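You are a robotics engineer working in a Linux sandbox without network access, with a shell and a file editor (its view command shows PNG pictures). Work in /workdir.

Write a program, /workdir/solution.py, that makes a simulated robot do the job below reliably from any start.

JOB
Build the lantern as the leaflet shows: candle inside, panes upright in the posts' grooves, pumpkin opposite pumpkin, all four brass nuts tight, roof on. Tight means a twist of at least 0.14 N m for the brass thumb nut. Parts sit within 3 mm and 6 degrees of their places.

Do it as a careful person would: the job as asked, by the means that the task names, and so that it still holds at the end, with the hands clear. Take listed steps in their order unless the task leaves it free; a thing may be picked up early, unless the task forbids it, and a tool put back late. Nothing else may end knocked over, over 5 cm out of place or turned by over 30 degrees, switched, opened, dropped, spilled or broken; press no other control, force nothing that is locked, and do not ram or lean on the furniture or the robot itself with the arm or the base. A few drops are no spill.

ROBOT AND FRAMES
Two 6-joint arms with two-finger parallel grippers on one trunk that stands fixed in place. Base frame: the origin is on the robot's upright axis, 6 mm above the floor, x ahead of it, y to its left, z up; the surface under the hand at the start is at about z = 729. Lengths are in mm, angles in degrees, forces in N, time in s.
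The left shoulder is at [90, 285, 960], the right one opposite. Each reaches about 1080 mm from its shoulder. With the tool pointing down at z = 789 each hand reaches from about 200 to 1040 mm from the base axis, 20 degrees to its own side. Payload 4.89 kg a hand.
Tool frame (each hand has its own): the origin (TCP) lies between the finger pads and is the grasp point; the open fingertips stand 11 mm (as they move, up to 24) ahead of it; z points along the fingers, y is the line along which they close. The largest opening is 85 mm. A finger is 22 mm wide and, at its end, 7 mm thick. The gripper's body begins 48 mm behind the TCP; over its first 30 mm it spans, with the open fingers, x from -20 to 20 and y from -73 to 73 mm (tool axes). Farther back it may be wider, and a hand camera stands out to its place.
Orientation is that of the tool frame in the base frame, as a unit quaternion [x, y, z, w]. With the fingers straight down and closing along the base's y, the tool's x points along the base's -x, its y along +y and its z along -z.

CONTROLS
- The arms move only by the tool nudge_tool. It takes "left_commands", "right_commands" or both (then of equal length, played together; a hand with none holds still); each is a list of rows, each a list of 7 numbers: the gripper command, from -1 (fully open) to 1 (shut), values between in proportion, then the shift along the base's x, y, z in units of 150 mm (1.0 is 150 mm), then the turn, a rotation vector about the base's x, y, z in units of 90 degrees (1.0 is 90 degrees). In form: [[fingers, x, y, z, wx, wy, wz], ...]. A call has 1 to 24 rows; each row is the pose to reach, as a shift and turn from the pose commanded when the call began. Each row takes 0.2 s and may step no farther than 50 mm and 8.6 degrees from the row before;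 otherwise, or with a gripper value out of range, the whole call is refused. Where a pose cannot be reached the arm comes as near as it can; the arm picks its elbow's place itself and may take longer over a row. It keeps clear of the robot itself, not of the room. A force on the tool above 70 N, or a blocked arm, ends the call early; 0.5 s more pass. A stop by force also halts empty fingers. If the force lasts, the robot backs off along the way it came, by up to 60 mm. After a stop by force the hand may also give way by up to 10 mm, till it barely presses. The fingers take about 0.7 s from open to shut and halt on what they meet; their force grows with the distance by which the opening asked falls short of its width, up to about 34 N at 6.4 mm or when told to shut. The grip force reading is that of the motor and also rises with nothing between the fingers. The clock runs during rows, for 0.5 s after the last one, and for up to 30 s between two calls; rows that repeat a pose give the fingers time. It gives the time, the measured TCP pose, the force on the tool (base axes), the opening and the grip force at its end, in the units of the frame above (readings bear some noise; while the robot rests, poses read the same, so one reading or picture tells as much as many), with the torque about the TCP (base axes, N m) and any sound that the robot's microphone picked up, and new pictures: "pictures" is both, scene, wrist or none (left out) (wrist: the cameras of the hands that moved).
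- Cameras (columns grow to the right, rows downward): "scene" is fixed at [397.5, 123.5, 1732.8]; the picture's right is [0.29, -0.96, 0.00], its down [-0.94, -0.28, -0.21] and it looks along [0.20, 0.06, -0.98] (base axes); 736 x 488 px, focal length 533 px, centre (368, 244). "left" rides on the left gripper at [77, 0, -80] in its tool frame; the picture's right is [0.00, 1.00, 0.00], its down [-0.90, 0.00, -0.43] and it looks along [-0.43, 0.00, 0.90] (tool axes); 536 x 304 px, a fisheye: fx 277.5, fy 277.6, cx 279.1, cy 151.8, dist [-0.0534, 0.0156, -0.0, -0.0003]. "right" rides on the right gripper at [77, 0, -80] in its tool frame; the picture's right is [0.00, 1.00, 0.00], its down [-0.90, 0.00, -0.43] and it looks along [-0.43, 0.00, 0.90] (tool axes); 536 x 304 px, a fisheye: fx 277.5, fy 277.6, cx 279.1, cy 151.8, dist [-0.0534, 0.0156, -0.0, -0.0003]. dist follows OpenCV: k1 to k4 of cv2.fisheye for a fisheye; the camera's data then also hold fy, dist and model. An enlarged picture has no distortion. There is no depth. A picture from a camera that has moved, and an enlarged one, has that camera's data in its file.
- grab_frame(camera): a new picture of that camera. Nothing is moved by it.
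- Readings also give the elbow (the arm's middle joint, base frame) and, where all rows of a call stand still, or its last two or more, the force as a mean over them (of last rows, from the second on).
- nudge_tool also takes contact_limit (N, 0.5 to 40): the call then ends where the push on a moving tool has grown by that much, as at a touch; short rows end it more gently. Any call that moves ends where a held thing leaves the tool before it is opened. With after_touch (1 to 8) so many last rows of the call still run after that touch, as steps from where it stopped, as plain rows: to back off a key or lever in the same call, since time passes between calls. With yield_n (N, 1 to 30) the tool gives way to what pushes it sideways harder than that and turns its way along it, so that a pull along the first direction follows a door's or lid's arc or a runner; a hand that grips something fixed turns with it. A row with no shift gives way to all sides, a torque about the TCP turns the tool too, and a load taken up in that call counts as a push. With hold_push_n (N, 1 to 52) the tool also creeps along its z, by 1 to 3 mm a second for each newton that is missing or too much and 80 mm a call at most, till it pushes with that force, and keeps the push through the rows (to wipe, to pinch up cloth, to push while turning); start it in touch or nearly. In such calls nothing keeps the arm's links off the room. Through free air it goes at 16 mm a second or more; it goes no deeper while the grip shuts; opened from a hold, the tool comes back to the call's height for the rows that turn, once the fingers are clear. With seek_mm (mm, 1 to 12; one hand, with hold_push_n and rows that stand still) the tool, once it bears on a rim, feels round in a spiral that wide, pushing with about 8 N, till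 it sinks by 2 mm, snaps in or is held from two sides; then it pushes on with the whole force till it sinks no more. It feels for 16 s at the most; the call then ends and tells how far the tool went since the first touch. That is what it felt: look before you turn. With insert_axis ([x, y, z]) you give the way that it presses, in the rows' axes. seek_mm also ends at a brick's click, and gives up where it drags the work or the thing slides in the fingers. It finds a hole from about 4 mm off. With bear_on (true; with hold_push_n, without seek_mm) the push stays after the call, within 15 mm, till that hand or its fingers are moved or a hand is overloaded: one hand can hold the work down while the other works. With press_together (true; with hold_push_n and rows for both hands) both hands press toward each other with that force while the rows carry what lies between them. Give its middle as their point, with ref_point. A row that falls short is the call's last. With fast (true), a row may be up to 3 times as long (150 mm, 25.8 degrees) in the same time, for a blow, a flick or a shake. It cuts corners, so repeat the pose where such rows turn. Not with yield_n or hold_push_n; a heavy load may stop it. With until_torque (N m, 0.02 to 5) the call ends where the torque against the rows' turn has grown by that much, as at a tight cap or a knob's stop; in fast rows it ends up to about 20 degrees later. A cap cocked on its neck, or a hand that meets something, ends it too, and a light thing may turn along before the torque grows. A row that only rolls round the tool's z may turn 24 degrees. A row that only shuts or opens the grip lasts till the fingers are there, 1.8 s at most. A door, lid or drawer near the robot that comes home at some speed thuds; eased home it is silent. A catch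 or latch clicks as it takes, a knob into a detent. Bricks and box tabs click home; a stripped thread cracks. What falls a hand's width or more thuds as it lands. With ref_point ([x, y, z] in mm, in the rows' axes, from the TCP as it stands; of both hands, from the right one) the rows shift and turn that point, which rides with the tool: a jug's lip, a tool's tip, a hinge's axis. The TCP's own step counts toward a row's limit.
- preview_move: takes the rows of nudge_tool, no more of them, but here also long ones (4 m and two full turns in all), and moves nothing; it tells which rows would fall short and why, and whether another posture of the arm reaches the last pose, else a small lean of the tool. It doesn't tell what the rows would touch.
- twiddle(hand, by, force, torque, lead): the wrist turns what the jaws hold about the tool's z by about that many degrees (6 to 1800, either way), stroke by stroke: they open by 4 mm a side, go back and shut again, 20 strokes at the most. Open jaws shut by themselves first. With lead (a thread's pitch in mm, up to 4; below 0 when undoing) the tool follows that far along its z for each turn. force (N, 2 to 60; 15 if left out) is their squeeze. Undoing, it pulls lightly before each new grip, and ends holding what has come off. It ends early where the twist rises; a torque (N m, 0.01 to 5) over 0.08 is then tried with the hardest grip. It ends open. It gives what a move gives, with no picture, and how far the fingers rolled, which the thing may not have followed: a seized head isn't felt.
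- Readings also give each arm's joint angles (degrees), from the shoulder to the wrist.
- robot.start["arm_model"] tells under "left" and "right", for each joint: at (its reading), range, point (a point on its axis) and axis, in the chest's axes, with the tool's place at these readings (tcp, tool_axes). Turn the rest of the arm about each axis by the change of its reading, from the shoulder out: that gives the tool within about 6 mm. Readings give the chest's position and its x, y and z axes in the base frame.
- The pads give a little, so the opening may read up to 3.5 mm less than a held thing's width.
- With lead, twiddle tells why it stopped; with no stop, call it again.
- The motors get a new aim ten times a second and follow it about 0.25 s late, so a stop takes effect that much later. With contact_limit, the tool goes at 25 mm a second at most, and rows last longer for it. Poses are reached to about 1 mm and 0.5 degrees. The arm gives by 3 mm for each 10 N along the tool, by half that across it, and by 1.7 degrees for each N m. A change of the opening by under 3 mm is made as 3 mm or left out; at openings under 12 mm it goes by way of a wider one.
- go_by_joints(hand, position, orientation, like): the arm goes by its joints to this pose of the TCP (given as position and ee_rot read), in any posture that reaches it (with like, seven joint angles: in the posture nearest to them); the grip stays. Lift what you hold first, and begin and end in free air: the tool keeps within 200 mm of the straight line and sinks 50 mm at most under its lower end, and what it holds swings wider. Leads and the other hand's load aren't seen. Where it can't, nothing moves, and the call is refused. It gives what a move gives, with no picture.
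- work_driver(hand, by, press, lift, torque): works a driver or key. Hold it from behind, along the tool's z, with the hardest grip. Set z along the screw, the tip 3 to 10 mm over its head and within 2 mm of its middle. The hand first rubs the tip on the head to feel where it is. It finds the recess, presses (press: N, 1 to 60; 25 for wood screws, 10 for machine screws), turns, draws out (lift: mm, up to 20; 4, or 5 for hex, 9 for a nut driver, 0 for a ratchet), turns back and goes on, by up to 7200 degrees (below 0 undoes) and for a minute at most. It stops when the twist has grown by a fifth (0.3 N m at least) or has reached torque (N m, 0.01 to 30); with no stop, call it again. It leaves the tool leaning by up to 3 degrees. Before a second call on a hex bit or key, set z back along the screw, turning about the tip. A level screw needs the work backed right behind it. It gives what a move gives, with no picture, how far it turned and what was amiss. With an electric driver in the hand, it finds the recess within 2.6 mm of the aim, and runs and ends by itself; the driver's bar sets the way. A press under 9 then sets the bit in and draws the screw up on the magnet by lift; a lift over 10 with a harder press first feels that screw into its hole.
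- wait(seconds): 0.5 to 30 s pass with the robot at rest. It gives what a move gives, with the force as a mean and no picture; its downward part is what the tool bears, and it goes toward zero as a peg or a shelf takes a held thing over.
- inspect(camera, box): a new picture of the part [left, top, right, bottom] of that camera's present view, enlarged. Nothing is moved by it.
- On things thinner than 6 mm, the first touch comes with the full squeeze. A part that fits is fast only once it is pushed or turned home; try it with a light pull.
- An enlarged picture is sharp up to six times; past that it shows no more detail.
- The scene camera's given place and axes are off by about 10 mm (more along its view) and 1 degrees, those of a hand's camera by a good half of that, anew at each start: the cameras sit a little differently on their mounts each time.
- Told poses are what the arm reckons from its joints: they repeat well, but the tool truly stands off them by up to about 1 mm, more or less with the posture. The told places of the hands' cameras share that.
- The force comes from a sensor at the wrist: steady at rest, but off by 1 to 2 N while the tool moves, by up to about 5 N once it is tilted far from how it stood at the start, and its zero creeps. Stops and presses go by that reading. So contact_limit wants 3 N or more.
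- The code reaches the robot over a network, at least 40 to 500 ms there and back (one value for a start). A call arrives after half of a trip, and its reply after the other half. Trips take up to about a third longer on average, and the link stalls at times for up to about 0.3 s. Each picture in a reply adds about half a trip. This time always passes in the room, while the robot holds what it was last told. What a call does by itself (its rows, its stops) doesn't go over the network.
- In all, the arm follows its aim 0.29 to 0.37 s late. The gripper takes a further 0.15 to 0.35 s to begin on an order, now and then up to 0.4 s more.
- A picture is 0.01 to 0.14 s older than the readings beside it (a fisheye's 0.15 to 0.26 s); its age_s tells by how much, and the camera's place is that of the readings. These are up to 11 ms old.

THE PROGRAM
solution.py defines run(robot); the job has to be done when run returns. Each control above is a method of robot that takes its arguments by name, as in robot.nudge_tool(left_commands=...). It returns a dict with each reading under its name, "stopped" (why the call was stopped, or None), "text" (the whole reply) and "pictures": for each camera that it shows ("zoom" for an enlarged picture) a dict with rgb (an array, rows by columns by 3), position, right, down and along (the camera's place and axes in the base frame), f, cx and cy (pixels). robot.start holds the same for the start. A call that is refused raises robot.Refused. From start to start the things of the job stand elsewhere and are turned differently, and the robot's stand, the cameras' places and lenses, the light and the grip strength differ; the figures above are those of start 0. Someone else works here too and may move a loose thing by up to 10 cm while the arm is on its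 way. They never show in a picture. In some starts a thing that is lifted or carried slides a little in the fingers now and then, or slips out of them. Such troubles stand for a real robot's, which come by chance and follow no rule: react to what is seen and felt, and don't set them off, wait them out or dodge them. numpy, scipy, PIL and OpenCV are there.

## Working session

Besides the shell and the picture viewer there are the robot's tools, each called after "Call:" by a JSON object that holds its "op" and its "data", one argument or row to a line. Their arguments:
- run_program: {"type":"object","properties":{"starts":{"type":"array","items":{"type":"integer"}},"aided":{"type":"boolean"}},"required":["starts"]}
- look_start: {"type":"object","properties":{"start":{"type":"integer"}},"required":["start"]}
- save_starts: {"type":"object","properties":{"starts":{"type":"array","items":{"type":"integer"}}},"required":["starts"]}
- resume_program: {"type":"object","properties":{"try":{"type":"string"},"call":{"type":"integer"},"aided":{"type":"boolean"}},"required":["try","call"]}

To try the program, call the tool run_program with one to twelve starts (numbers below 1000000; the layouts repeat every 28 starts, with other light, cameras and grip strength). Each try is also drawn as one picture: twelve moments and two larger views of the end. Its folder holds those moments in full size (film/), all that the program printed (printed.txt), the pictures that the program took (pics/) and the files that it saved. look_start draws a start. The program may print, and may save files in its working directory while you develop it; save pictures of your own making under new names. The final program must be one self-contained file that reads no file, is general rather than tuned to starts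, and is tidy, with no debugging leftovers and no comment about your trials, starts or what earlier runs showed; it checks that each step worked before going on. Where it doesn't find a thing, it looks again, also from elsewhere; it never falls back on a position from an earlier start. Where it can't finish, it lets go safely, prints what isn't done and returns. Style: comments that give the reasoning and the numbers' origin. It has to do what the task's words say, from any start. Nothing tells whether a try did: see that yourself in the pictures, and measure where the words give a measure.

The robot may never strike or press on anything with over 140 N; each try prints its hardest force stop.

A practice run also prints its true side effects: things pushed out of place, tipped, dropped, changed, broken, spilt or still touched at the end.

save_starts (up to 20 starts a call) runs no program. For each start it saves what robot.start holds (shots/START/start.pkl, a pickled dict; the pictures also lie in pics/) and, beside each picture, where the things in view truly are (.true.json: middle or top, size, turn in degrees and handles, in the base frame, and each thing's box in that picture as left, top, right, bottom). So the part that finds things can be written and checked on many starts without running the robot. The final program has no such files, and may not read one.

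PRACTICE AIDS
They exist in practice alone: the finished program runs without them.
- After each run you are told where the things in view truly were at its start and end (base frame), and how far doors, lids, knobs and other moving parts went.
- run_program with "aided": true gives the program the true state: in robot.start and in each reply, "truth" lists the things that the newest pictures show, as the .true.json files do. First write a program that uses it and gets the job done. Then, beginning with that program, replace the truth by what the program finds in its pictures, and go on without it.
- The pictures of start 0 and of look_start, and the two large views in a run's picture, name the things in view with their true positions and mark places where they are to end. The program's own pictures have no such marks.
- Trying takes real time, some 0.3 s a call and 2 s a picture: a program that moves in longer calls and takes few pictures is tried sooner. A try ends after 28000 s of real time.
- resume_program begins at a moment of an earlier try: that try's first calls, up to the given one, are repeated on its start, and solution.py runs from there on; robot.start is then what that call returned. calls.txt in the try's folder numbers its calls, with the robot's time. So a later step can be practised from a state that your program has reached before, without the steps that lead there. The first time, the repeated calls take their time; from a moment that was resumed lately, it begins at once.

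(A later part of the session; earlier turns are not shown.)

```bash
cd /workdir && wc -l src/*.py && cat src/00_head.py src/10_geometry.py
```

```text
   23 src/00_head.py
  347 src/10_geometry.py
  167 src/20_view.py
  183 src/25_fit.py
  192 src/30_arm.py
   68 src/35_kit.py
  561 src/40_job.py
 1541 total
"""Builds the harvest lantern in the leaflet's order: candle, posts, pumpkin panes,
leaf panes, frame, nuts, roof.

Parts are found by colour in a sweep of wide pictures and then measured by fitting
their edges to enlarged ones. The fits have about 0.7 mm of play a side, so the
hand's camera is first calibrated on the lantern's base, and both the lantern and
the part in the fingers are measured anew before each part goes in. Lengths are in
mm, angles in degrees; poses are 4 x 4 matrices in the base frame.
"""
import functools
import itertools

import cv2
import numpy as np
from scipy import ndimage, optimize
from scipy.spatial import ConvexHull
from scipy.spatial.transform import Rotation


class Setback(Exception):
    """A step did not work; its text tells what was seen or felt."""


# ---------------------------------------------------------------- poses

inv = np.linalg.inv
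norm = np.linalg.norm
UP = np.array([0.0, 0.0, 1.0])


def twist(motion):
    """The pose for a shift (first three numbers) and a rotation vector (last three)."""
    result = np.eye(4)
    result[:3, :3] = Rotation.from_rotvec(motion[3:], degrees=True).as_matrix()
    result[:3, 3] = motion[:3]
    return result


def untwist(place):
    return np.r_[place[:3, 3], Rotation.from_matrix(place[:3, :3]).as_rotvec(degrees=True)]


def pose(x=0.0, y=0.0, z=0.0, yaw=0.0):
    return twist([x, y, z, 0, 0, yaw])


def turn(x=0.0, y=0.0, z=0.0):
    return twist([0, 0, 0, x, y, z])


def raised(place, height):
    return pose(z=height) @ place


def apply(place, points):
    return np.asarray(points) @ place[:3, :3].T + place[:3, 3]


def yaw_of(place):
    return np.degrees(np.arctan2(place[1, 0], place[0, 0]))


def tilt_of(place):
    return np.degrees(np.arccos(np.clip(place[2, 2], -1, 1)))


def wrap(angle, period=360.0):
    return (angle + period / 2) % period - period / 2


QUARTERS = [turn(z=90 * k) for k in range(4)]


# ---------------------------------------------------------------- shapes

def rectangle(width, depth=None, middle=(0, 0)):
    half = np.array([width, width if depth is None else depth]) / 2
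    return half * [[1, 1], [-1, 1], [-1, -1], [1, -1]] + middle


def polygon(radius, corners, middle=(0, 0)):
    angles = np.arange(corners) * 2 * np.pi / corners
    return radius * np.c_[np.cos(angles), np.sin(angles)] + middle


def at_height(outline, z):
    return np.c_[outline, np.full(len(outline), float(z))]


class Solid:
    """A convex body; it hides edges from a camera and stands in the hand's way."""

    def __init__(self, corners):
        hull = ConvexHull(corners)
        self.corners = hull.points[hull.vertices]
        self.triangles = hull.points[hull.simplices]
        self.planes = np.unique(hull.equations.round(5), axis=0)

    def heights(self, points):
        return points @ self.planes[:, :3].T + self.planes[:, 3]

    def distance(self, points):
        return self.heights(points).max(axis=-1)

    def hides(self, points, eye):
        # The body is shrunk by 0.1 mm, so that it does not hide its own near edges.
        start, end = self.heights(points) + 0.1, self.heights(eye) + 0.1
        crossing = start / np.where(start == end, 1e-9, start - end)
        enters = np.where(start > 0, np.where(end > 0, 2.0, crossing), 0.0).max(axis=1)
        leaves = np.where((start <= 0) & (end > 0), crossing, 1.0).min(axis=1)
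        return enters < leaves

    def skin(self, spacing):
        """Points all over the surface, about that far apart."""
        points = []
        for triangle in self.triangles:
            n = int(norm(triangle - np.roll(triangle, 1, axis=0), axis=1).max() / spacing) + 1
            shares = [(i, j, n - i - j) for i in range(n + 1) for j in range(n + 1 - i)]
            points.append(np.array(shares) @ triangle / n)
        points = np.vstack(points)
        _, keep = np.unique((points / spacing).round(), axis=0, return_index=True)
        return np.vstack([self.corners, points[keep]])


class Shape:
    """A part's bodies and visible edges. Its origin is the middle of its foot.

    period is the least turn about its upright axis that leaves it looking the same
    (0 for a round part), spacing the distance between the points of an edge, and
    fewest their least number.
    """

    def __init__(self, name, colour=None, period=360, spacing=4.0, fewest=1):
        self.name, self.colour, self.period, self.spacing, self.fewest = name, colour, period, spacing, fewest
        self.solids, self.cylinders = [], []
        self.points, self.tangents = np.zeros((0, 3)), np.zeros((0, 3))

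    def add_edge(self, points, tangents):
        self.points = np.vstack([self.points, points])
        self.tangents = np.vstack([self.tangents, tangents])

    def line(self, start, end):
        length = norm(end - start)
        count = max(self.fewest, round(length / self.spacing))
        shares = 0.08 + 0.84 * (np.arange(count)[:, None] + 0.5) / count  # corners blur
        self.add_edge(start + shares * (end - start), np.tile((end - start) / length, (count, 1)))

    def loop(self, outline, z):
        corners = at_height(outline, z)
        for start, end in zip(corners, np.roll(corners, -1, axis=0)):
            self.line(start, end)

    def circle(self, radius, z, middle=(0, 0)):
        spokes = polygon(1.0, max(12, round(2 * np.pi * radius / self.spacing)))
        self.add_edge(at_height(radius * spokes + middle, z), at_height(spokes[:, ::-1] * [-1, 1], 0))

    def body(self, *levels):
        self.solids.append(Solid(np.vstack([at_height(*level) for level in levels])))

    def faceted(self, *levels, solid=True):
        """A body with flat faces between outlines, each given as (outline, height)."""
        for level in levels:
            self.loop(*level)
        for lower, upper in zip(levels, levels[1:]):
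            for start, end in zip(at_height(*lower), at_height(*upper)):
                self.line(start, end)
        if solid:
            self.body(*levels)

    def cylinder(self, radius, foot, top, middle=(0, 0)):
        self.cylinders.append((np.array(middle, float), radius, foot, top))
        self.body((polygon(radius, 16, middle), foot), (polygon(radius, 16, middle), top))

    def include(self, shape, seat):
        """Adds another shape that stands upright on that seat."""
        self.add_edge(apply(seat, shape.points[::2]), shape.tangents[::2] @ seat[:3, :3].T)
        self.solids += [Solid(apply(seat, solid.corners)) for solid in shape.solids]
        self.cylinders += [(apply(seat, [*middle, 0])[:2], radius, foot + seat[2, 3], top + seat[2, 3])
                           for middle, radius, foot, top in shape.cylinders]

    def edges(self, eye):
        """Edge points and their directions; a cylinder's outline depends on the eye."""
        points, tangents = [self.points], [self.tangents]
        for middle, radius, foot, top in self.cylinders:
            toward = eye[:2] - middle
            if norm(toward) < 1.5 * radius:
                continue
            heights = np.linspace(foot, top, max(4, round((top - foot) / self.spacing)) + 2)[1:-1]
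            for side in (-1, 1):
                angle = np.arctan2(toward[1], toward[0]) + side * np.arccos(radius / norm(toward))
                limb = middle + radius * np.array([np.cos(angle), np.sin(angle)])
                points.append(np.c_[np.tile(limb, (len(heights), 1)), heights])
                tangents.append(np.tile(UP, (len(heights), 1)))
        return np.vstack(points), np.vstack(tangents)

    def corners(self):
        return np.vstack([solid.corners for solid in self.solids])

    def skin(self):
        return np.vstack([solid.skin(5.0) for solid in self.solids])

    def middle(self):
        return UP * self.corners[:, 2].max() / 2


# The kit's sizes, triangulated from enlarged pictures of its parts.
RODS = rectangle(80.0)
DECK = 18.0          # top of the base's board
RING_TOP = 24.0      # rim of the candle's ring
SHANK_TOP, ROD_TOP = 110.0, 124.0  # between them lies the thread
SOCKET_FLOOR = 14.8  # the posts stand in square sockets, 21.6 wide
POST_HEIGHT = 89.7
PANE_WIDTH, PANE_THICKNESS, PANE_HEIGHT = 68.5, 4.0, 86.0
FRAME_WIDTH, FRAME_WINDOW, FRAME_HEIGHT = 110.0, 51.0, 10.0
POST_TOP = SOCKET_FLOOR + POST_HEIGHT
FRAME_TOP = POST_TOP + FRAME_HEIGHT
SPIGOT = 6.0         # the roof's plug, which goes into the frame's window
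RACK_FLOOR, RACK_TOP = 6.0, 21.5
RACK_SLOTS = (-66.0, -22.0, 22.0, 66.0)


def base_shape():
    shape = Shape("base", "walnut", 90, 5.0)
    shape.faceted((rectangle(115.8), 2.0), (rectangle(115.8), DECK - 0.3))
    for rod in RODS:
        shape.loop(rectangle(21.7, middle=rod), DECK)
        shape.cylinder(2.35, DECK, ROD_TOP, rod)
    shape.circle(19.7, RING_TOP)
    shape.circle(23.0, RING_TOP)
    return shape


def candle_shape():
    shape = Shape("candle", "cream", 0, 2.5)
    shape.cylinder(19.0, 0.0, 43.0)
    shape.circle(19.0, 0.0)
    shape.circle(17.6, 45.0)
    shape.cylinder(3.9, 49.5, 52.0)  # the flame's belly
    shape.body((polygon(2.0, 8), 45.0), (polygon(3.8, 8), 51.0), (polygon(0.5, 8), 61.0))
    return shape


def post_shape():
    """The grooves, 5.4 wide and 5 deep, open toward its x and y."""
    shape = Shape("post", "pine", 360, 1.6)
    outline = np.array([[10, -10], [10, -2.7], [5, -2.7], [5, 2.7], [10, 2.7], [10, 10],
                        [2.7, 10], [2.7, 5], [-2.7, 5], [-2.7, 10], [-10, 10], [-10, -10]])
    for z in (0.0, POST_HEIGHT):
        shape.loop(outline, z)
        shape.circle(3.2, z)
    shape.spacing = 8.0
    for foot, top in zip(at_height(outline, 0.0), at_height(outline, POST_HEIGHT)):
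        shape.line(foot, top)
    shape.body((outline, 0.0), (outline, POST_HEIGHT))
    return shape


def pane_shape(name, colour):
    # The hand's camera sees it edge-on, where only the short edges tell its place.
    shape = Shape(name, colour, 180, 7.0, fewest=10)
    outline = rectangle(PANE_WIDTH, PANE_THICKNESS)
    shape.faceted((outline, 0.0), (outline, PANE_HEIGHT))
    return shape


def rack_shape():
    shape = Shape("rack", "pine", 180, 5.0)
    shape.faceted((rectangle(90, 170), 0.0), (rectangle(90, 170), RACK_TOP))
    return shape


def frame_shape():
    shape = Shape("frame", "walnut", 90, 4.0)
    for width in (FRAME_WIDTH, FRAME_WINDOW):
        shape.faceted((rectangle(width), 0.0), (rectangle(width), FRAME_HEIGHT), solid=False)
    bar = rectangle(FRAME_WIDTH, (FRAME_WIDTH - FRAME_WINDOW) / 2, (0, (FRAME_WIDTH + FRAME_WINDOW) / 4))
    for outline in (bar, -bar, bar[:, ::-1], -bar[:, ::-1]):
        shape.body((outline, 0.0), (outline, FRAME_HEIGHT))
    for rod in RODS:
        shape.circle(3.2, FRAME_HEIGHT, rod)
    return shape


def nut_shape():
    """Eight-sided, 18.5 across the flats, which face its x and y."""
    shape = Shape("nut", "brass", 45, 1.5)
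    octagon = polygon(1.0, 16)[1::2]
    shape.faceted(*[(radius * octagon, z) for radius, z in ((7.5, 0), (10, 4), (10, 14), (6, 19))])
    shape.circle(2.6, 0.0)
    return shape


def roof_shape():
    shape = Shape("roof", "black", 90, 3.0)
    shape.faceted((rectangle(49.7), 0.0), (rectangle(49.7), SPIGOT))
    shape.faceted((rectangle(60), SPIGOT), (rectangle(60), 9.0), (rectangle(18), 22.0))
    shape.cylinder(8.5, 29.0, 38.0)
    shape.circle(6.0, 41.0)
    shape.body((polygon(5.0, 8), 22.0), (polygon(5.9, 8), 41.0))
    return shape


BASE, CANDLE, POST, RACK = base_shape(), candle_shape(), post_shape(), rack_shape()
PUMPKIN, LEAF = pane_shape("pumpkin pane", "orange"), pane_shape("leaf pane", "green")
FRAME, NUT, ROOF = frame_shape(), nut_shape(), roof_shape()
PANES = (PUMPKIN, LEAF)


def fingertip(opening):
    """How far the tips stand ahead of the TCP: 11 open, 24 shut, on links of 57 mm."""
    return np.sqrt(57.15 ** 2 - (opening / 2 - 5.5) ** 2) - 32.5


@functools.lru_cache(maxsize=None)
def gripper_shape(opening):
    """The hand in its tool frame, as measured in pictures from the other hand."""
    shape = Shape("hand")
    tip, inner = fingertip(opening), opening / 2

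    def slab(half_width, profile):
        shape.solids.append(Solid([(x, y, z) for x in (-half_width, half_width) for y, z in profile]))

    for side in (-1, 1):
        slab(11, rectangle(7.5, 37.5, (side * (inner + 3.75), tip - 18.75)))  # pad
        slab(8, rectangle(6, 32, (side * (inner + 10.5), tip - 22)))          # its back
        linkage = [(inner, tip - 37), (inner + 14, tip - 34), (inner + 31, tip - 43),
                   (max(inner + 31, 64), -70), (62, -90), (6, -72)]
        slab(18, np.array(linkage) * [side, 1])
    shape.body((rectangle(40, 50), -48), (rectangle(40, 80), -75), (rectangle(40, 80), -92))
    shape.body((polygon(40, 12), -90), (polygon(40, 12), -200))
    shape.body((rectangle(40, 36, (79, 0)), -76), (rectangle(66, 36, (66, 0)), -115))   # camera
    shape.body((rectangle(26, 40, (-42, 0)), -76), (rectangle(26, 40, (-42, 0)), -115))  # its plug
    return shape


class Thing:
    """A shape at a place."""

    def __init__(self, shape, place):
        self.shape, self.place = shape, place

    @property
    def middle(self):
        return apply(self.place, self.shape.middle)

    @property
    def corners(self):
        return apply(self.place, self.shape.corners)

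    @property
    def skin(self):
        return apply(self.place, self.shape.skin)

    def distance(self, points):
        local = apply(inv(self.place), points)
        return np.min([solid.distance(local) for solid in self.shape.solids], axis=0)

    def hides(self, points, eye):
        to_local = inv(self.place)
        points, eye = apply(to_local, points), apply(to_local, eye)
        hidden = np.zeros(len(points), bool)
        for solid in self.shape.solids:
            if solid.distance(eye) > 15:  # nearer than that is only the camera's own housing
                hidden |= solid.hides(points, eye)
        return hidden
```

```bash
cd /workdir && cat src/20_view.py src/25_fit.py
```

```text
# ---------------------------------------------------------------- pictures

# Ranges of hue, saturation and brightness, with the grey table taken as white.
COLOURS = {
    "walnut": ((8, 30), (0.15, 0.62), (0.2, 1.0)),
    "pine": ((29, 43), (0.22, 0.68), (0.35, 2.0)),
    "orange": ((10, 30), (0.6, 1.0), (0.3, 2.0)),
    "green": ((62, 110), (0.36, 0.9), (0.15, 1.1)),
    "brass": ((38, 54), (0.5, 1.0), (0.35, 2.0)),
    "cream": ((28, 65), (0.065, 0.28), (0.7, 2.0)),
    "amber": ((25, 52), (0.3, 1.0), (0.3, 2.0)),
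    "grey": ((0, 360), (0.0, 0.12), (0.55, 1.3)),
    "black": ((0, 360), (0.0, 0.22), (0.05, 0.58)),
}
EDGE_DIRECTIONS = 12


def fisheye_pixels(lens, local):
    """OpenCV's fisheye model, for points in the camera's frame."""
    off_axis = np.maximum(np.hypot(local[..., 0], local[..., 1]), 1e-9)
    angle = np.minimum(np.arctan2(off_axis, local[..., 2]), 1.6)
    bent = angle * (1 + sum(k * angle ** (2 * i + 2) for i, k in enumerate(lens["dist"])))
    return local[..., :2] * (bent / off_axis)[..., None] * [lens["f"], lens["fy"]] + [lens["cx"], lens["cy"]]


def told_camera(picture):
    place = np.eye(4)
    place[:3, :3] = Rotation.from_matrix(np.c_[picture["right"], picture["down"], picture["along"]]).as_matrix()
    place[:3, 3] = picture["position"]
    return place


def sample(image, pixels):
    pixels = np.asarray(pixels, np.float32)
    return cv2.remap(image, pixels[..., 0], pixels[..., 1], cv2.INTER_LINEAR, borderMode=cv2.BORDER_REPLICATE)


class View:
    """One picture of a hand's camera, wide or enlarged."""

    def __init__(self, picture, hand):
        self.picture, self.hand = picture, hand
        self.told = told_camera(picture)
        self.opening, self.load, self.grip = round(hand.width), hand.load, hand.grip

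    @property
    def camera(self):
        return self.told @ self.hand.mount_error

    @property
    def tool(self):
        return self.told @ inv(self.hand.mount)

    @property
    def gripper(self):
        return Thing(gripper_shape(self.opening), self.tool)

    @property
    def held(self):
        return [Thing(self.load, self.tool @ self.grip)] if self.load else []

    def pixels(self, points, camera=None):
        local = apply(inv(self.camera if camera is None else camera), points)
        if "dist" in self.picture:
            return fisheye_pixels(self.picture, local)
        centre = [self.picture["cx"], self.picture["cy"]]
        return local[..., :2] / np.maximum(local[..., 2:], 1.0) * self.picture["f"] + centre

    def inside(self, pixels, margin=4):
        rows, columns = self.picture["rgb"].shape[:2]
        return np.all((pixels >= margin) & (pixels < [columns - margin, rows - margin]), axis=-1)

    def scale(self, point):
        """Pixels per mm at that point."""
        return self.picture["f"] / norm(point - self.camera[:3, 3])

    def hsv(self):
        """Colours relative to the table's grey, which takes out the camera's cast and gain."""
        rgb = self.picture["rgb"].astype(np.float32)
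        some = rgb[::4, ::4].reshape(-1, 3)
        red, green, blue = some.T
        grey = ((some.min(axis=1) > 90) & (np.ptp(some, axis=1) < 0.27 * some.max(axis=1))
                & (2 * green - red - blue < 0.12 * green))  # not the green table next door
        white = np.median(some[grey], axis=0) if grey.any() else some.mean(axis=0)
        return cv2.cvtColor(cv2.GaussianBlur(rgb / white, (0, 0), 0.8), cv2.COLOR_RGB2HSV)

    def surroundings(self):
        """The usual brightness round each pixel, over about 20 degrees of the view."""
        levels = (100 * self.hsv[..., 2]).clip(0, 255).astype(np.uint8)
        return cv2.medianBlur(levels, min(int(self.picture["f"] / 6), 127) * 2 + 1) / 100

    def coloured(self, colour):
        low, high = np.transpose(COLOURS[colour])
        mask = np.all((self.hsv >= low) & (self.hsv <= high), axis=2)
        if colour == "cream":  # in bright light it loses its hue, but outshines the table round it
            mask |= (self.hsv[..., 1] < 0.2) & (self.hsv[..., 2] > 1.1 * np.maximum(self.surroundings, 1.0))
        return mask.astype(np.float32)

    def unblocked(self):
        """1 where the picture shows the room, 0 on the fingers, their load and the black border."""
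        mask = (self.picture["rgb"].max(axis=2) > 6).astype(np.float32)
        for thing in (self.gripper, *self.held):
            for solid in thing.shape.solids[:7]:  # the rest of the hand is behind the camera
                outline = self.pixels(apply(thing.place, solid.corners)).clip(-2000, 2000)
                cv2.fillConvexPoly(mask, cv2.convexHull(outline.astype(np.int32)), 0.0)
        return cv2.erode(mask, np.ones((15, 15)))

    def lab(self):
        lab = cv2.cvtColor(self.picture["rgb"].astype(np.float32) / 255, cv2.COLOR_RGB2Lab)
        return cv2.GaussianBlur(lab, (0, 0), 0.9)

    def grain(self):
        """The slope that noise alone gives; most of any picture is plain surface."""
        return max(0.12, float(np.median(norm(self.lab[::3, 2:] - self.lab[::3, :-2], axis=2))) / 2)

    def edge_maps(self):
        """For each direction, from 0 to 1, how clearly an edge runs across it."""
        down, right = np.gradient(self.lab, axis=(0, 1))
        xx, xy, yy = (cv2.blur((a * b).sum(axis=2), (3, 3))
                      for a, b in ((right, right), (right, down), (down, down)))
        slope = np.sqrt(np.maximum(xx + yy, 1e-9))
        clear = np.maximum(slope - 2 * self.grain, 0)
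        clear /= clear + 1.5
        maps = []
        for angle in np.arange(EDGE_DIRECTIONS) * 2 * np.pi / EDGE_DIRECTIONS:
            agreement = ((xx - yy) * np.cos(angle) + 2 * xy * np.sin(angle)) / slope ** 2
            maps.append((clear * np.maximum(agreement, 0) ** 3).astype(np.float32))
        return maps

    def visible_edges(self, thing, blockers=()):
        """The thing's edge points and tangents (in its own frame) that this picture shows."""
        eye = self.camera[:3, 3]
        points, tangents = thing.shape.edges(apply(inv(thing.place), eye))
        placed = apply(thing.place, points)
        shown = self.inside(self.pixels(placed))
        for blocker in (thing, self.gripper, *blockers):
            shown &= ~blocker.hides(placed, eye)
        return points[shown], tangents[shown]

    def outline(self, place, points, tangents):
        """Pixels of edge points, and the edges' normals there."""
        pixels = self.pixels(apply(place, points))
        along = self.pixels(apply(place, points + 0.1 * tangents)) - pixels
        return pixels, along[:, ::-1] * [-1, 1] / (norm(along, axis=1, keepdims=True) + 1e-9)

    def nearest_edges(self, pixels, normals, reach):
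        """Offsets along the normals to the likeliest edge within reach, and trust from 0 to 1."""
        offsets = np.arange(-reach - 2, reach + 3)
        across = pixels[:, None] + offsets[:, None] * normals[:, None]
        along = (normals[:, ::-1] * [-1, 1])[:, None]
        profile = sum(sample(self.lab, across + shift * along) for shift in (-2, 0, 2)) / 3
        slope = norm(profile[:, 2:] - profile[:, :-2], axis=2) / 2
        before, at, after = slope[:, :-2], slope[:, 1:-1], slope[:, 2:]
        peaks = at * ((at >= before) & (at > after))
        best = (np.sqrt(peaks) * np.exp(-0.7 * (offsets[2:-2] / reach) ** 2)).argmax(axis=1)
        index = np.arange(len(pixels)), best
        bend = np.minimum(before[index] - 2 * at[index] + after[index], -1e-6)
        found = best - reach + np.clip(0.5 * (before[index] - after[index]) / bend, -0.5, 0.5)
        return found, np.clip((peaks[index] - 2 * self.grain) / 1.5, 0, 1)


# ---------------------------------------------------------------- measuring

# How far a thing may be from where it is expected: x, y, z, then turns about them.
ON_TABLE = (8, 8, 0.5, 0.05, 0.05, 10)
# A held part, in axes whose x and y lie in the pads: as it was gripped, once it has slid
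# toward the fingertips, and once it has turned as well.
PADS = pose(z=12) @ turn(x=90)
AS_GRIPPED = (1.5, 0.12, 0.3, 0.3, 1, 0.02)
SLID = (1.5, 3, 0.3, 0.3, 1, 0.02)
TURNED = (3, 3, 0.3, 0.3, 1, 5)
LEAST_SLIDE = 1.9  # any less cannot be told from the scatter of a fit
MOUNT_DOUBT = (6, 6, 10, 0.6, 0.6, 0.6)  # a hand's camera on its mount


def fit(view, thing, doubt, blockers=(), frame=None):
    """Moves a thing till its edges lie on those in the picture.

    doubt holds the standard deviations of its place, in the axes of frame (else upright
    axes at its middle). Gives the share of the edges that were met, and the new place.
    """
    points, tangents = view.visible_edges(thing, blockers)
    if len(points) < 10:
        return 0.0, thing.place
    frame = pose(*thing.middle) if frame is None else frame
    in_frame, stiffness, state = inv(frame) @ thing.place, np.power(doubt, -2.0), np.zeros(6)

    def place(at):
        return frame @ twist(at) @ in_frame

    for reach in (7, 5, 3, 3):  # pixels
        pixels, normals = view.outline(place(state), points, tangents)
        offsets, trust = view.nearest_edges(pixels, normals, reach)
        nudged = np.array([view.pixels(apply(place(state + 0.01 * step), points)) for step in np.eye(6)])
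        slopes = ((nudged - pixels) * normals).sum(axis=2).T / 0.01
        change = np.zeros(6)
        for tolerance in np.geomspace(reach / 2, reach / 6, 6):
            # Neighbouring points share their errors, hence the weight of only a half each.
            weights = 0.5 * trust / (1 + ((offsets - slopes @ change) / tolerance) ** 2)
            change = np.linalg.solve(slopes.T * weights @ slopes + np.diag(stiffness),
                                     slopes.T * weights @ offsets - state * stiffness)
        state += change
    met = (trust > 0.1) * np.exp(-((offsets - slopes @ change) / 1.5) ** 2)
    return float(met.mean()), place(state)


def search(view, thing, span, turns, blockers=(), frame=None, count=5):
    """Likely places of a thing that may have slid by span along the x and y of frame
    (else of the table) and turned about its z by one of turns. Best first."""
    frame = pose(*thing.middle) if frame is None else frame
    scale = view.scale(thing.middle)
    step = max(4 / scale, span / 16)
    blur = np.ones((int(step * scale) // 2 * 2 + 1,) * 2)  # no edge may fall between two steps
    maps = np.array([cv2.blur(cv2.dilate(layer, blur), (3, 3)) for layer in view.edge_maps])
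    maps[:, [0, -1]] = maps[:, :, [0, -1]] = 0
    line = np.arange(-round(span / step), round(span / step) + 1) * step
    shifts = np.array(list(itertools.product(line, line, [0.0])))
    found = []
    for angle in turns:
        place = frame @ turn(z=angle) @ inv(frame) @ thing.place
        points, tangents = view.visible_edges(Thing(thing.shape, place), blockers)
        if len(points) < 10:
            continue
        pixels, normals = view.outline(place, points, tangents)
        direction = np.round(np.arctan2(normals[:, 1], normals[:, 0]) / np.pi * EDGE_DIRECTIONS).astype(int)
        drift = [view.pixels(apply(place, points) + frame[:3, axis]) - pixels for axis in (0, 1)]
        moved = (pixels + 0.5 + np.tensordot(shifts[:, :2], drift, 1)).astype(int)
        moved = moved.clip(0, np.array(maps.shape[:0:-1]) - 1)
        scores = maps[direction % EDGE_DIRECTIONS, moved[..., 1], moved[..., 0]].mean(axis=1)
        found.append((scores.max(), pose(*frame[:3, :3] @ shifts[scores.argmax()]) @ place))
    places = []
    for _, place in sorted(found, key=lambda entry: -entry[0]):
        if all(abs(apply(place - other, thing.shape.corners)).max() > 2.5 for other in places):
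            places.append(place)
    return places[:count]


def recognise(view, thing, span, turns, doubt, blockers=(), frame=None):
    """The best fit among the likely places of a thing."""
    places = [thing.place, *search(view, thing, span, turns, blockers, frame)]
    for _ in range(2):  # once more from the best place, where other edges may show
        quality, place = max((fit(view, Thing(thing.shape, place), doubt, blockers, frame) for place in places),
                             key=lambda entry: entry[0])
        places = [place]
    return quality, place


def match_grooves(view, place):
    """Turns a post's place so that its grooves lie where its nearer end shows two notches."""
    end = POST_HEIGHT * (apply(inv(place), view.camera[:3, 3])[2] > 0)
    within = [(6.2, 0), (6.2, 1.2), (6.2, -1.2), (7, 1.5), (8.6, 1.5), (7, -1.5), (8.6, -1.5)]
    beside = [(4.1, 0), (4.1, 1.2), (4.1, -1.2), (7, 4.0), (8.6, 4.0), (7, -4.0), (8.6, -4.0)]
    pairs = np.array([at_height(within, end), at_height(beside, end)])
    colours = np.array([sample(view.lab, view.pixels(apply(place @ quarter, pairs))) for quarter in QUARTERS])
    contrast = norm(colours[:, 0] - colours[:, 1], axis=2).mean(axis=1)
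    return place @ QUARTERS[np.minimum(contrast, np.roll(contrast, -1)).argmax()]


def solve_mount(views, places, shape):
    """The camera's error on its mount and the place of a level thing, such that the places
    that the views gave for that thing, each by itself, agree."""
    points = shape.corners[::max(1, len(shape.corners) // 16)]
    seen = [view.pixels(apply(place, points)) for view, place in zip(views, places)]
    start = pose(*places[0][:3, 3], yaw_of(places[0]))

    def misfit(state):
        placed = apply(start @ pose(*state[6:]), points)
        offsets = [(view.pixels(placed, view.told @ twist(state[:6])) - pixels) / view.scale(placed[0])
                   for view, pixels in zip(views, seen)]
        return np.r_[np.ravel(offsets) / 0.5, state[:6] / MOUNT_DOUBT]

    state = optimize.least_squares(misfit, np.zeros(10), loss="soft_l1").x
    return twist(state[:6]), start @ pose(*state[6:])


def all_turns(shape, period=None):
    """Turns in steps that move the shape's rim by about 1 mm."""
    period = shape.period if period is None else period
    step = np.clip(np.degrees(1.2 / norm(shape.corners[:, :2], axis=1).max()), 1.5, 5)
    return np.arange(-period / 2, period / 2, step) if period else [0.0]


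def colour_share(view, thing, blockers=()):
    """How much of the thing's visible surface has the colour that it should have."""
    eye, points = view.camera[:3, 3], thing.skin
    pixels = view.pixels(thing.middle + 0.93 * (points - thing.middle))
    shown = view.inside(pixels)
    for blocker in (thing, view.gripper, *blockers):
        shown &= ~blocker.hides(points, eye)
    return float(sample(view.coloured(thing.shape.colour), pixels[None, shown]).mean()) if shown.any() else 0.0


class TableMap:
    """What several wide pictures agree on, as maps of the table seen from above."""

    CELL = 4.0

    def __init__(self, views, table):
        self.views, self.table, self.layers = views, table, {}
        eyes = np.array([view.camera[:2, 3] for view in views])
        self.corner = eyes.min(axis=0) - [200, 450]  # as far as the fisheye sees well
        size = ((eyes.max(axis=0) + 450 - self.corner) / self.CELL).astype(int)
        self.grid = self.corner + self.CELL * np.moveaxis(np.indices(size), 0, -1)

    def agreement(self, images, height):
        """The weighted mean of one image per view, on a level at that height."""
        points = np.dstack([self.grid, np.full(self.grid.shape[:2], self.table + height)])
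        votes, total = 0.0, 0.02
        for view, image in zip(self.views, images):
            pixels = view.pixels(points)
            nearness = (300 / norm(points - view.camera[:3, 3], axis=2)).clip(0, 1) ** 3
            weight = nearness * view.inside(pixels) * sample(view.unblocked, pixels)
            votes, total = votes + weight * sample(image, pixels), total + weight
        return (votes / total).astype(np.float32)

    def layer(self, colour, height):
        if (colour, height) not in self.layers:
            self.layers[colour, height] = self.agreement([view.coloured(colour) for view in self.views], height)
        return self.layers[colour, height]

    def match(self, thing, colour, height):
        """For each cell, how well that colour fills the thing's section at that height, and only that."""
        half = int(norm(thing.corners[:, :2], axis=1).max() / self.CELL) + 6
        cells = self.CELL * (np.moveaxis(np.indices((2 * half + 1,) * 2), 0, -1) - half)
        within = thing.distance(np.dstack([cells, np.full(cells.shape[:2], height)])) < 0.5
        outside = ndimage.distance_transform_edt(~within) * self.CELL
        around = (outside > 7) & (outside < 18)
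        return cv2.filter2D(self.layer(colour, height), -1, within / within.sum() - around / around.sum())

    def candidates(self, shape, rest, sections):
        """Where the shape, resting that way, explains the (colour, height) sections: (score, place)."""
        yaws = np.arange(0, 180, 7.5)
        scores = [np.mean([self.match(Thing(shape, pose(yaw=yaw) @ rest), *section) for section in sections], axis=0)
                  for yaw in yaws]
        best, which = np.max(scores, axis=0), np.argmax(scores, axis=0)
        peaks = np.argwhere((best == ndimage.maximum_filter(best, 13)) & (best > 0.15))
        return [(float(best[i, j]), pose(*self.grid[i, j], self.table, yaws[which[i, j]]) @ rest) for i, j in peaks]

    def bare_spots(self):
        """Points of the table, 20 mm apart, each with its distance from what is not bare table."""
        room = ndimage.distance_transform_edt(self.layer("grey", 0) > 0.5) * self.CELL
        return zip(self.grid[::5, ::5].reshape(-1, 2), room[::5, ::5].ravel())
```

```bash
cd /workdir && cat src/30_arm.py src/35_kit.py
```

```text
# ---------------------------------------------------------------- arms

FINGERS_DOWN = turn(y=180)
WIDE_OPEN = 85.0
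ROW_MM, ROW_DEGREES, ROLL_DEGREES, MAX_ROWS = 45.0, 7.4, 22.6, 24  # just within nudge_tool's limits


def tool_pose(position, yaw, lean=(0, 0, 0)):
    """Fingers down, turned by yaw (0: camera toward the robot), then leant over."""
    return twist([*position, *lean]) @ pose(yaw=yaw) @ FINGERS_DOWN


class Hand:
    """One arm with its gripper and camera."""

    # Link lengths as robot.start["arm_model"] gives them: upper arm, forearm, sideways
    # offset of the wrist, first to second wrist joint, wrist to TCP.
    UPPER, FORE, OFFSET, WRIST, TOOL = 425.0, 392.0, 134.0, 100.0, 242.0

    def __init__(self, robot, side):
        self.robot, self.side = robot, side
        self.reading = start = robot.start
        first_joint = np.array(start["arm_model"][side]["point"][0])
        self.shoulder = start["chest position"] + first_joint @ np.array(start["chest axes"])
        self.home = self.aim = self.tool
        self.opening = min(self.width, WIDE_OPEN)
        self.lens = start["pictures"][side]
        self.first_mount = inv(self.tool) @ told_camera(self.lens)
        self.mount_samples = [np.zeros(6)]
        self.mount = self.first_mount  # the camera in the tool frame, as told
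        self.mount_error = np.eye(4)   # where it truly sits, seen from there
        self.calibrated = False
        self.load = None               # the shape in the fingers
        self.grip = None               # its place in the tool frame
        self.source = None             # where it was picked up

    # -- readings

    @property
    def tool(self):
        place = pose(*self.reading[self.side + "_position"])
        place[:3, :3] = Rotation.from_quat(self.reading[self.side + "_ee_rot"]).as_matrix()
        return place

    @property
    def width(self):
        return self.reading[self.side + "_width"]

    @property
    def force(self):
        return np.array(self.reading.get(self.side + "_mean force", self.reading[self.side + "_ft_force"]))

    @property
    def torque(self):
        return np.array(self.reading[self.side + "_ft_torque"])

    # -- reach

    def heading(self, wrist):
        """Direction of the arm's plane, which passes beside the wrist."""
        x, y = (wrist - self.shoulder)[:2]
        aside = np.arcsin(min(1.0, self.OFFSET / np.hypot(x, y)))
        return np.degrees(np.arctan2(y, x) + np.sign(self.shoulder[1]) * aside)

    def posture(self, place):
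        """The centres of the elbow and of the three wrist joints, and the roll joint's angle."""
        along = place[:3, 2]
        third = place[:3, 3] - self.TOOL * along
        across = pose(yaw=self.heading(third))[:3, 1]
        axis = np.cross(along, across)
        axis /= max(norm(axis), 1e-6)
        second = third - self.WRIST * axis
        offset = np.sign(self.shoulder[1]) * self.OFFSET * across
        span = second + offset - self.shoulder
        cosine = (self.UPPER ** 2 + span @ span - self.FORE ** 2) / (2 * self.UPPER * norm(span))
        upper_arm = Rotation.from_rotvec(-np.arccos(min(cosine, 1)) * across).apply(self.UPPER * span / norm(span))
        roll = np.arctan2(np.cross(axis, place[:3, 0]) @ along, -axis @ place[:3, 0])
        return np.array([self.shoulder - offset + upper_arm, second + offset, second, third]), np.degrees(roll)

    def reaches(self, place, spare=15.0):
        """The elbow must stay bent and the roll under its 175 degrees. Hand and wrist keep off
        the trunk, and the elbow out of the room behind it, which no camera sees."""
        (elbow, first, _, third), roll = self.posture(place)
        return (norm(first - self.shoulder) < self.UPPER + self.FORE - spare and abs(roll) < 165
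                and min(place[0, 3], third[0]) > 290 and elbow[0] > -140)

    def nearest_station(self, place):
        """That pose, drawn toward the middle of the arm's range till it is in reach."""
        for share in np.arange(0, 1, 0.02):
            station = pose(*share * (self.shoulder[:2] + [480, 0] - place[:2, 3])) @ place
            if self.reaches(station, spare=30):
                break
        return station

    def coordinates(self, place):
        """Position, yaw and lean, with the yaw counted the way that the roll joint can go."""
        axis = np.cross(-UP, place[:3, 2])
        lean = axis / max(norm(axis), 1e-9) * np.degrees(np.arctan2(norm(axis), -place[2, 2]))
        yaw = yaw_of(turn(*-lean) @ place @ inv(FINGERS_DOWN))
        heading = self.heading(place[:3, 3] - self.TOOL * place[:3, 2])
        return np.r_[place[:3, 3], heading + wrap(yaw - heading), lean]

    # -- moving

    def path(self, start, end, step=ROW_MM, step_degrees=ROW_DEGREES):
        first, last = self.coordinates(start), self.coordinates(end)
        change = last - first
        rows = max(1, int(np.ceil(max(norm(change[:3]) / step, norm(change[3:]) / step_degrees) - 1e-6)))
        stations = (first + change * row / rows for row in range(1, rows + 1))
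        return [tool_pose(at[:3], at[3], at[4:]) for at in stations]

    def play(self, places, **options):
        """Runs through these poses, one a row. Gives the reason if it was stopped."""
        for first in range(0, len(places), MAX_ROWS):
            start, batch = self.aim, places[first:first + MAX_ROWS]
            fingers = 1 - 2 * self.opening / WIDE_OPEN
            rows, previous = [], np.zeros(3)
            for place in batch:
                turned = untwist(place @ inv(start))[3:]
                if norm(turned - previous) > 180:  # past half a turn, keep counting the same way round
                    turned *= 1 - 360 / norm(turned)
                rows.append(np.r_[fingers, (place - start)[:3, 3] / 150, turned / 90].tolist())
                previous = turned
            self.reading = self.robot.nudge_tool(**{self.side + "_commands": rows}, **options)
            self.aim = batch[-1]
            off = untwist(inv(self.aim) @ self.tool)
            if self.reading["stopped"] or norm(off[:3]) > 8 or norm(off[3:]) > 4:
                self.aim = self.halted_on([start, *batch])
                return self.reading["stopped"] or "the arm fell short"
        return None

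    def halted_on(self, places):
        """After a stop, the robot aims at that point of the rows' line which the tool has got to."""
        line, here = np.array([self.coordinates(place) for place in places]), self.coordinates(self.tool)
        steps = np.diff(line, axis=0)
        shares = ((here - line[:-1]) * steps).sum(axis=1) / ((steps ** 2).sum(axis=1) + 1e-9)
        at = min(line[:-1] + shares.clip(0, 1)[:, None] * steps, key=lambda point: norm(point - here))
        return tool_pose(at[:3], at[3], at[4:]) if norm(at - here) < 2 else self.tool

    def go(self, *places, step=ROW_MM, step_degrees=ROW_DEGREES, rest=0):
        """Moves through free air; rest rows at the end let the arm come to a stand."""
        rows = []
        for start, end in zip((self.aim, *places), places):
            rows += self.path(start, end, step, step_degrees)
        stopped = self.play(rows + rest * [places[-1]])
        if stopped:
            raise Setback(f"the {self.side} hand did not arrive: {stopped}")

    def settle(self, target, point, tolerance=0.35):
        """Brings a point of the tool onto its aim.

        The arm lands up to 1 mm and half a degree off, but reads where it is. It leaves out or
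        overdoes moves as small as that, so each correction goes by a short detour.
        """
        self.go(target, step=15, rest=1)
        for _ in range(3):
            askew = norm(untwist(inv(target) @ self.tool)[3:]) > tolerance
            miss = apply(self.tool - target, np.zeros(3) if askew else point)
            if norm(miss[:2]) < tolerance and not askew:
                break
            self.aim = pose(*0.7 * miss) @ self.aim
            self.go(raised(target, 1.5) @ turn(x=1.2 * askew, z=1.2 * askew), target, rest=1)

    def set_fingers(self, opening):
        self.opening = opening
        self.play(3 * [self.aim])  # the gripper may begin up to 0.75 s late

    # -- looking

    def view(self, picture):
        # Both readings are rounded; their mean relation is good to a few hundredths.
        self.mount_samples.append(untwist(inv(self.tool @ self.first_mount) @ told_camera(picture)))
        self.mount = self.first_mount @ twist(np.median(self.mount_samples, axis=0))
        return View(picture, self)

    def wide_view(self):
        return self.view(self.robot.grab_frame(camera=self.side)["pictures"][self.side])

    def close_view(self, points, margin=8.0):
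        """An enlarged picture of these points, with a margin in mm round them."""
        local = apply(inv(self.tool @ self.mount @ self.mount_error), points)
        pixels = fisheye_pixels(self.lens, local)
        scale = self.lens["f"] / norm(local, axis=1).mean()
        # At least 80 mm across: any closer, the bevels on the edges show as edges of their own.
        extra = max(margin * scale, (80 * scale - np.ptp(pixels, axis=0).max()) / 2)
        size = np.array(self.lens["rgb"].shape[1::-1])
        low = np.clip(pixels.min(axis=0) - extra, 0, size - 40)
        high = np.clip(pixels.max(axis=0) + extra, low + 40, size)
        box = [int(side) for side in (*low, *high)]
        return self.view(self.robot.inspect(camera=self.side, box=box)["pictures"]["zoom"])


# ---------------------------------------------------------------- the kit

class Handling:
    """How a part is gripped and where it may catch on its way in.

    width is what the jaws read on it, tips the height of the fingertips over its foot, yaws
    the ways that the hand may face, catches the heights over its seat at which it meets an edge.
    """

    def __init__(self, width, tips, yaws, catches, aside=0.0):
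        self.width, self.catches = width, catches
        self.opening = width + 11.0
        self.grasps = [tool_pose((0, aside, tips + fingertip(width)), yaw) for yaw in yaws]
        if aside:
            self.grasps = [quarter @ grasp for quarter in QUARTERS for grasp in self.grasps]


PANE_HANDLING = Handling(PANE_THICKNESS, 56.0, (0, 180), (POST_TOP - DECK,))
HANDLING = {
    CANDLE: Handling(38.0, 16.0, range(0, 360, 15), (RING_TOP - DECK,)),
    POST: Handling(20.0, 58.0, range(0, 360, 90), np.array([ROD_TOP, SHANK_TOP, DECK]) - SOCKET_FLOOR),
    PUMPKIN: PANE_HANDLING,
    LEAF: PANE_HANDLING,
    # The frame is wider than the jaws open, so one finger goes into its window.
    FRAME: Handling(29.5, 1.8, (0, 180), (ROD_TOP - POST_TOP,), aside=(FRAME_WIDTH + FRAME_WINDOW) / 4),
    NUT: Handling(19.6, 3.5, range(0, 360, 45), (ROD_TOP - FRAME_TOP,)),
    ROOF: Handling(17.0, 24.5, range(0, 360, 15), (SPIGOT,)),
}

# The leaflet's steps, each with its parts' seats on the base.
STEPS = {
    CANDLE: [pose(z=DECK)],
    POST: [quarter @ pose(*RODS[2], SOCKET_FLOOR) for quarter in QUARTERS],
    PUMPKIN: [quarter @ pose(0, RODS[2, 1], DECK) for quarter in QUARTERS[0::2]],
    LEAF: [quarter @ pose(0, RODS[2, 1], DECK) for quarter in QUARTERS[1::2]],
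    FRAME: [pose(z=POST_TOP)],
    NUT: [quarter @ pose(*RODS[2], FRAME_TOP) for quarter in QUARTERS],
    ROOF: [pose(z=FRAME_TOP - SPIGOT)],
}

# How things rest before they are used, and the colours of their sections at some heights.
RESTS = {
    BASE: [(pose(), [("walnut", 15)])],
    RACK: [(pose(), [("pine", 18)])],
    CANDLE: [(pose(), [("cream", 36), ("amber", 51)])],
    POST: [(pose(), [("pine", 45), ("pine", 80)])],
    PUMPKIN: [(pose(z=RACK_FLOOR), [("orange", 82)])],
    LEAF: [(pose(z=RACK_FLOOR), [("green", 82)])],
    FRAME: [(pose(), [("walnut", 7)])],
    NUT: [(pose(), [("brass", 10)])],
    ROOF: [(pose(), [("black", 7.5)])],
}

PITCH = 0.8         # M5
THREAD_START = 4.8  # a nut drops over the rod's tip and meets the thread this far over its seat
TIGHT = 0.14        # N m, as the job asks


def equivalents(shape, place):
    return [place @ turn(z=angle) for angle in range(0, 360, shape.period or 15)]


def clearance(place, opening, things):
    """The least distance between the hand at that place and these things."""
    near = [thing.skin for thing in things if norm((thing.middle - place[:3, 3])[:2]) < 220]
    return Thing(gripper_shape(round(opening)), place).distance(np.vstack(near)).min() if near else np.inf
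```

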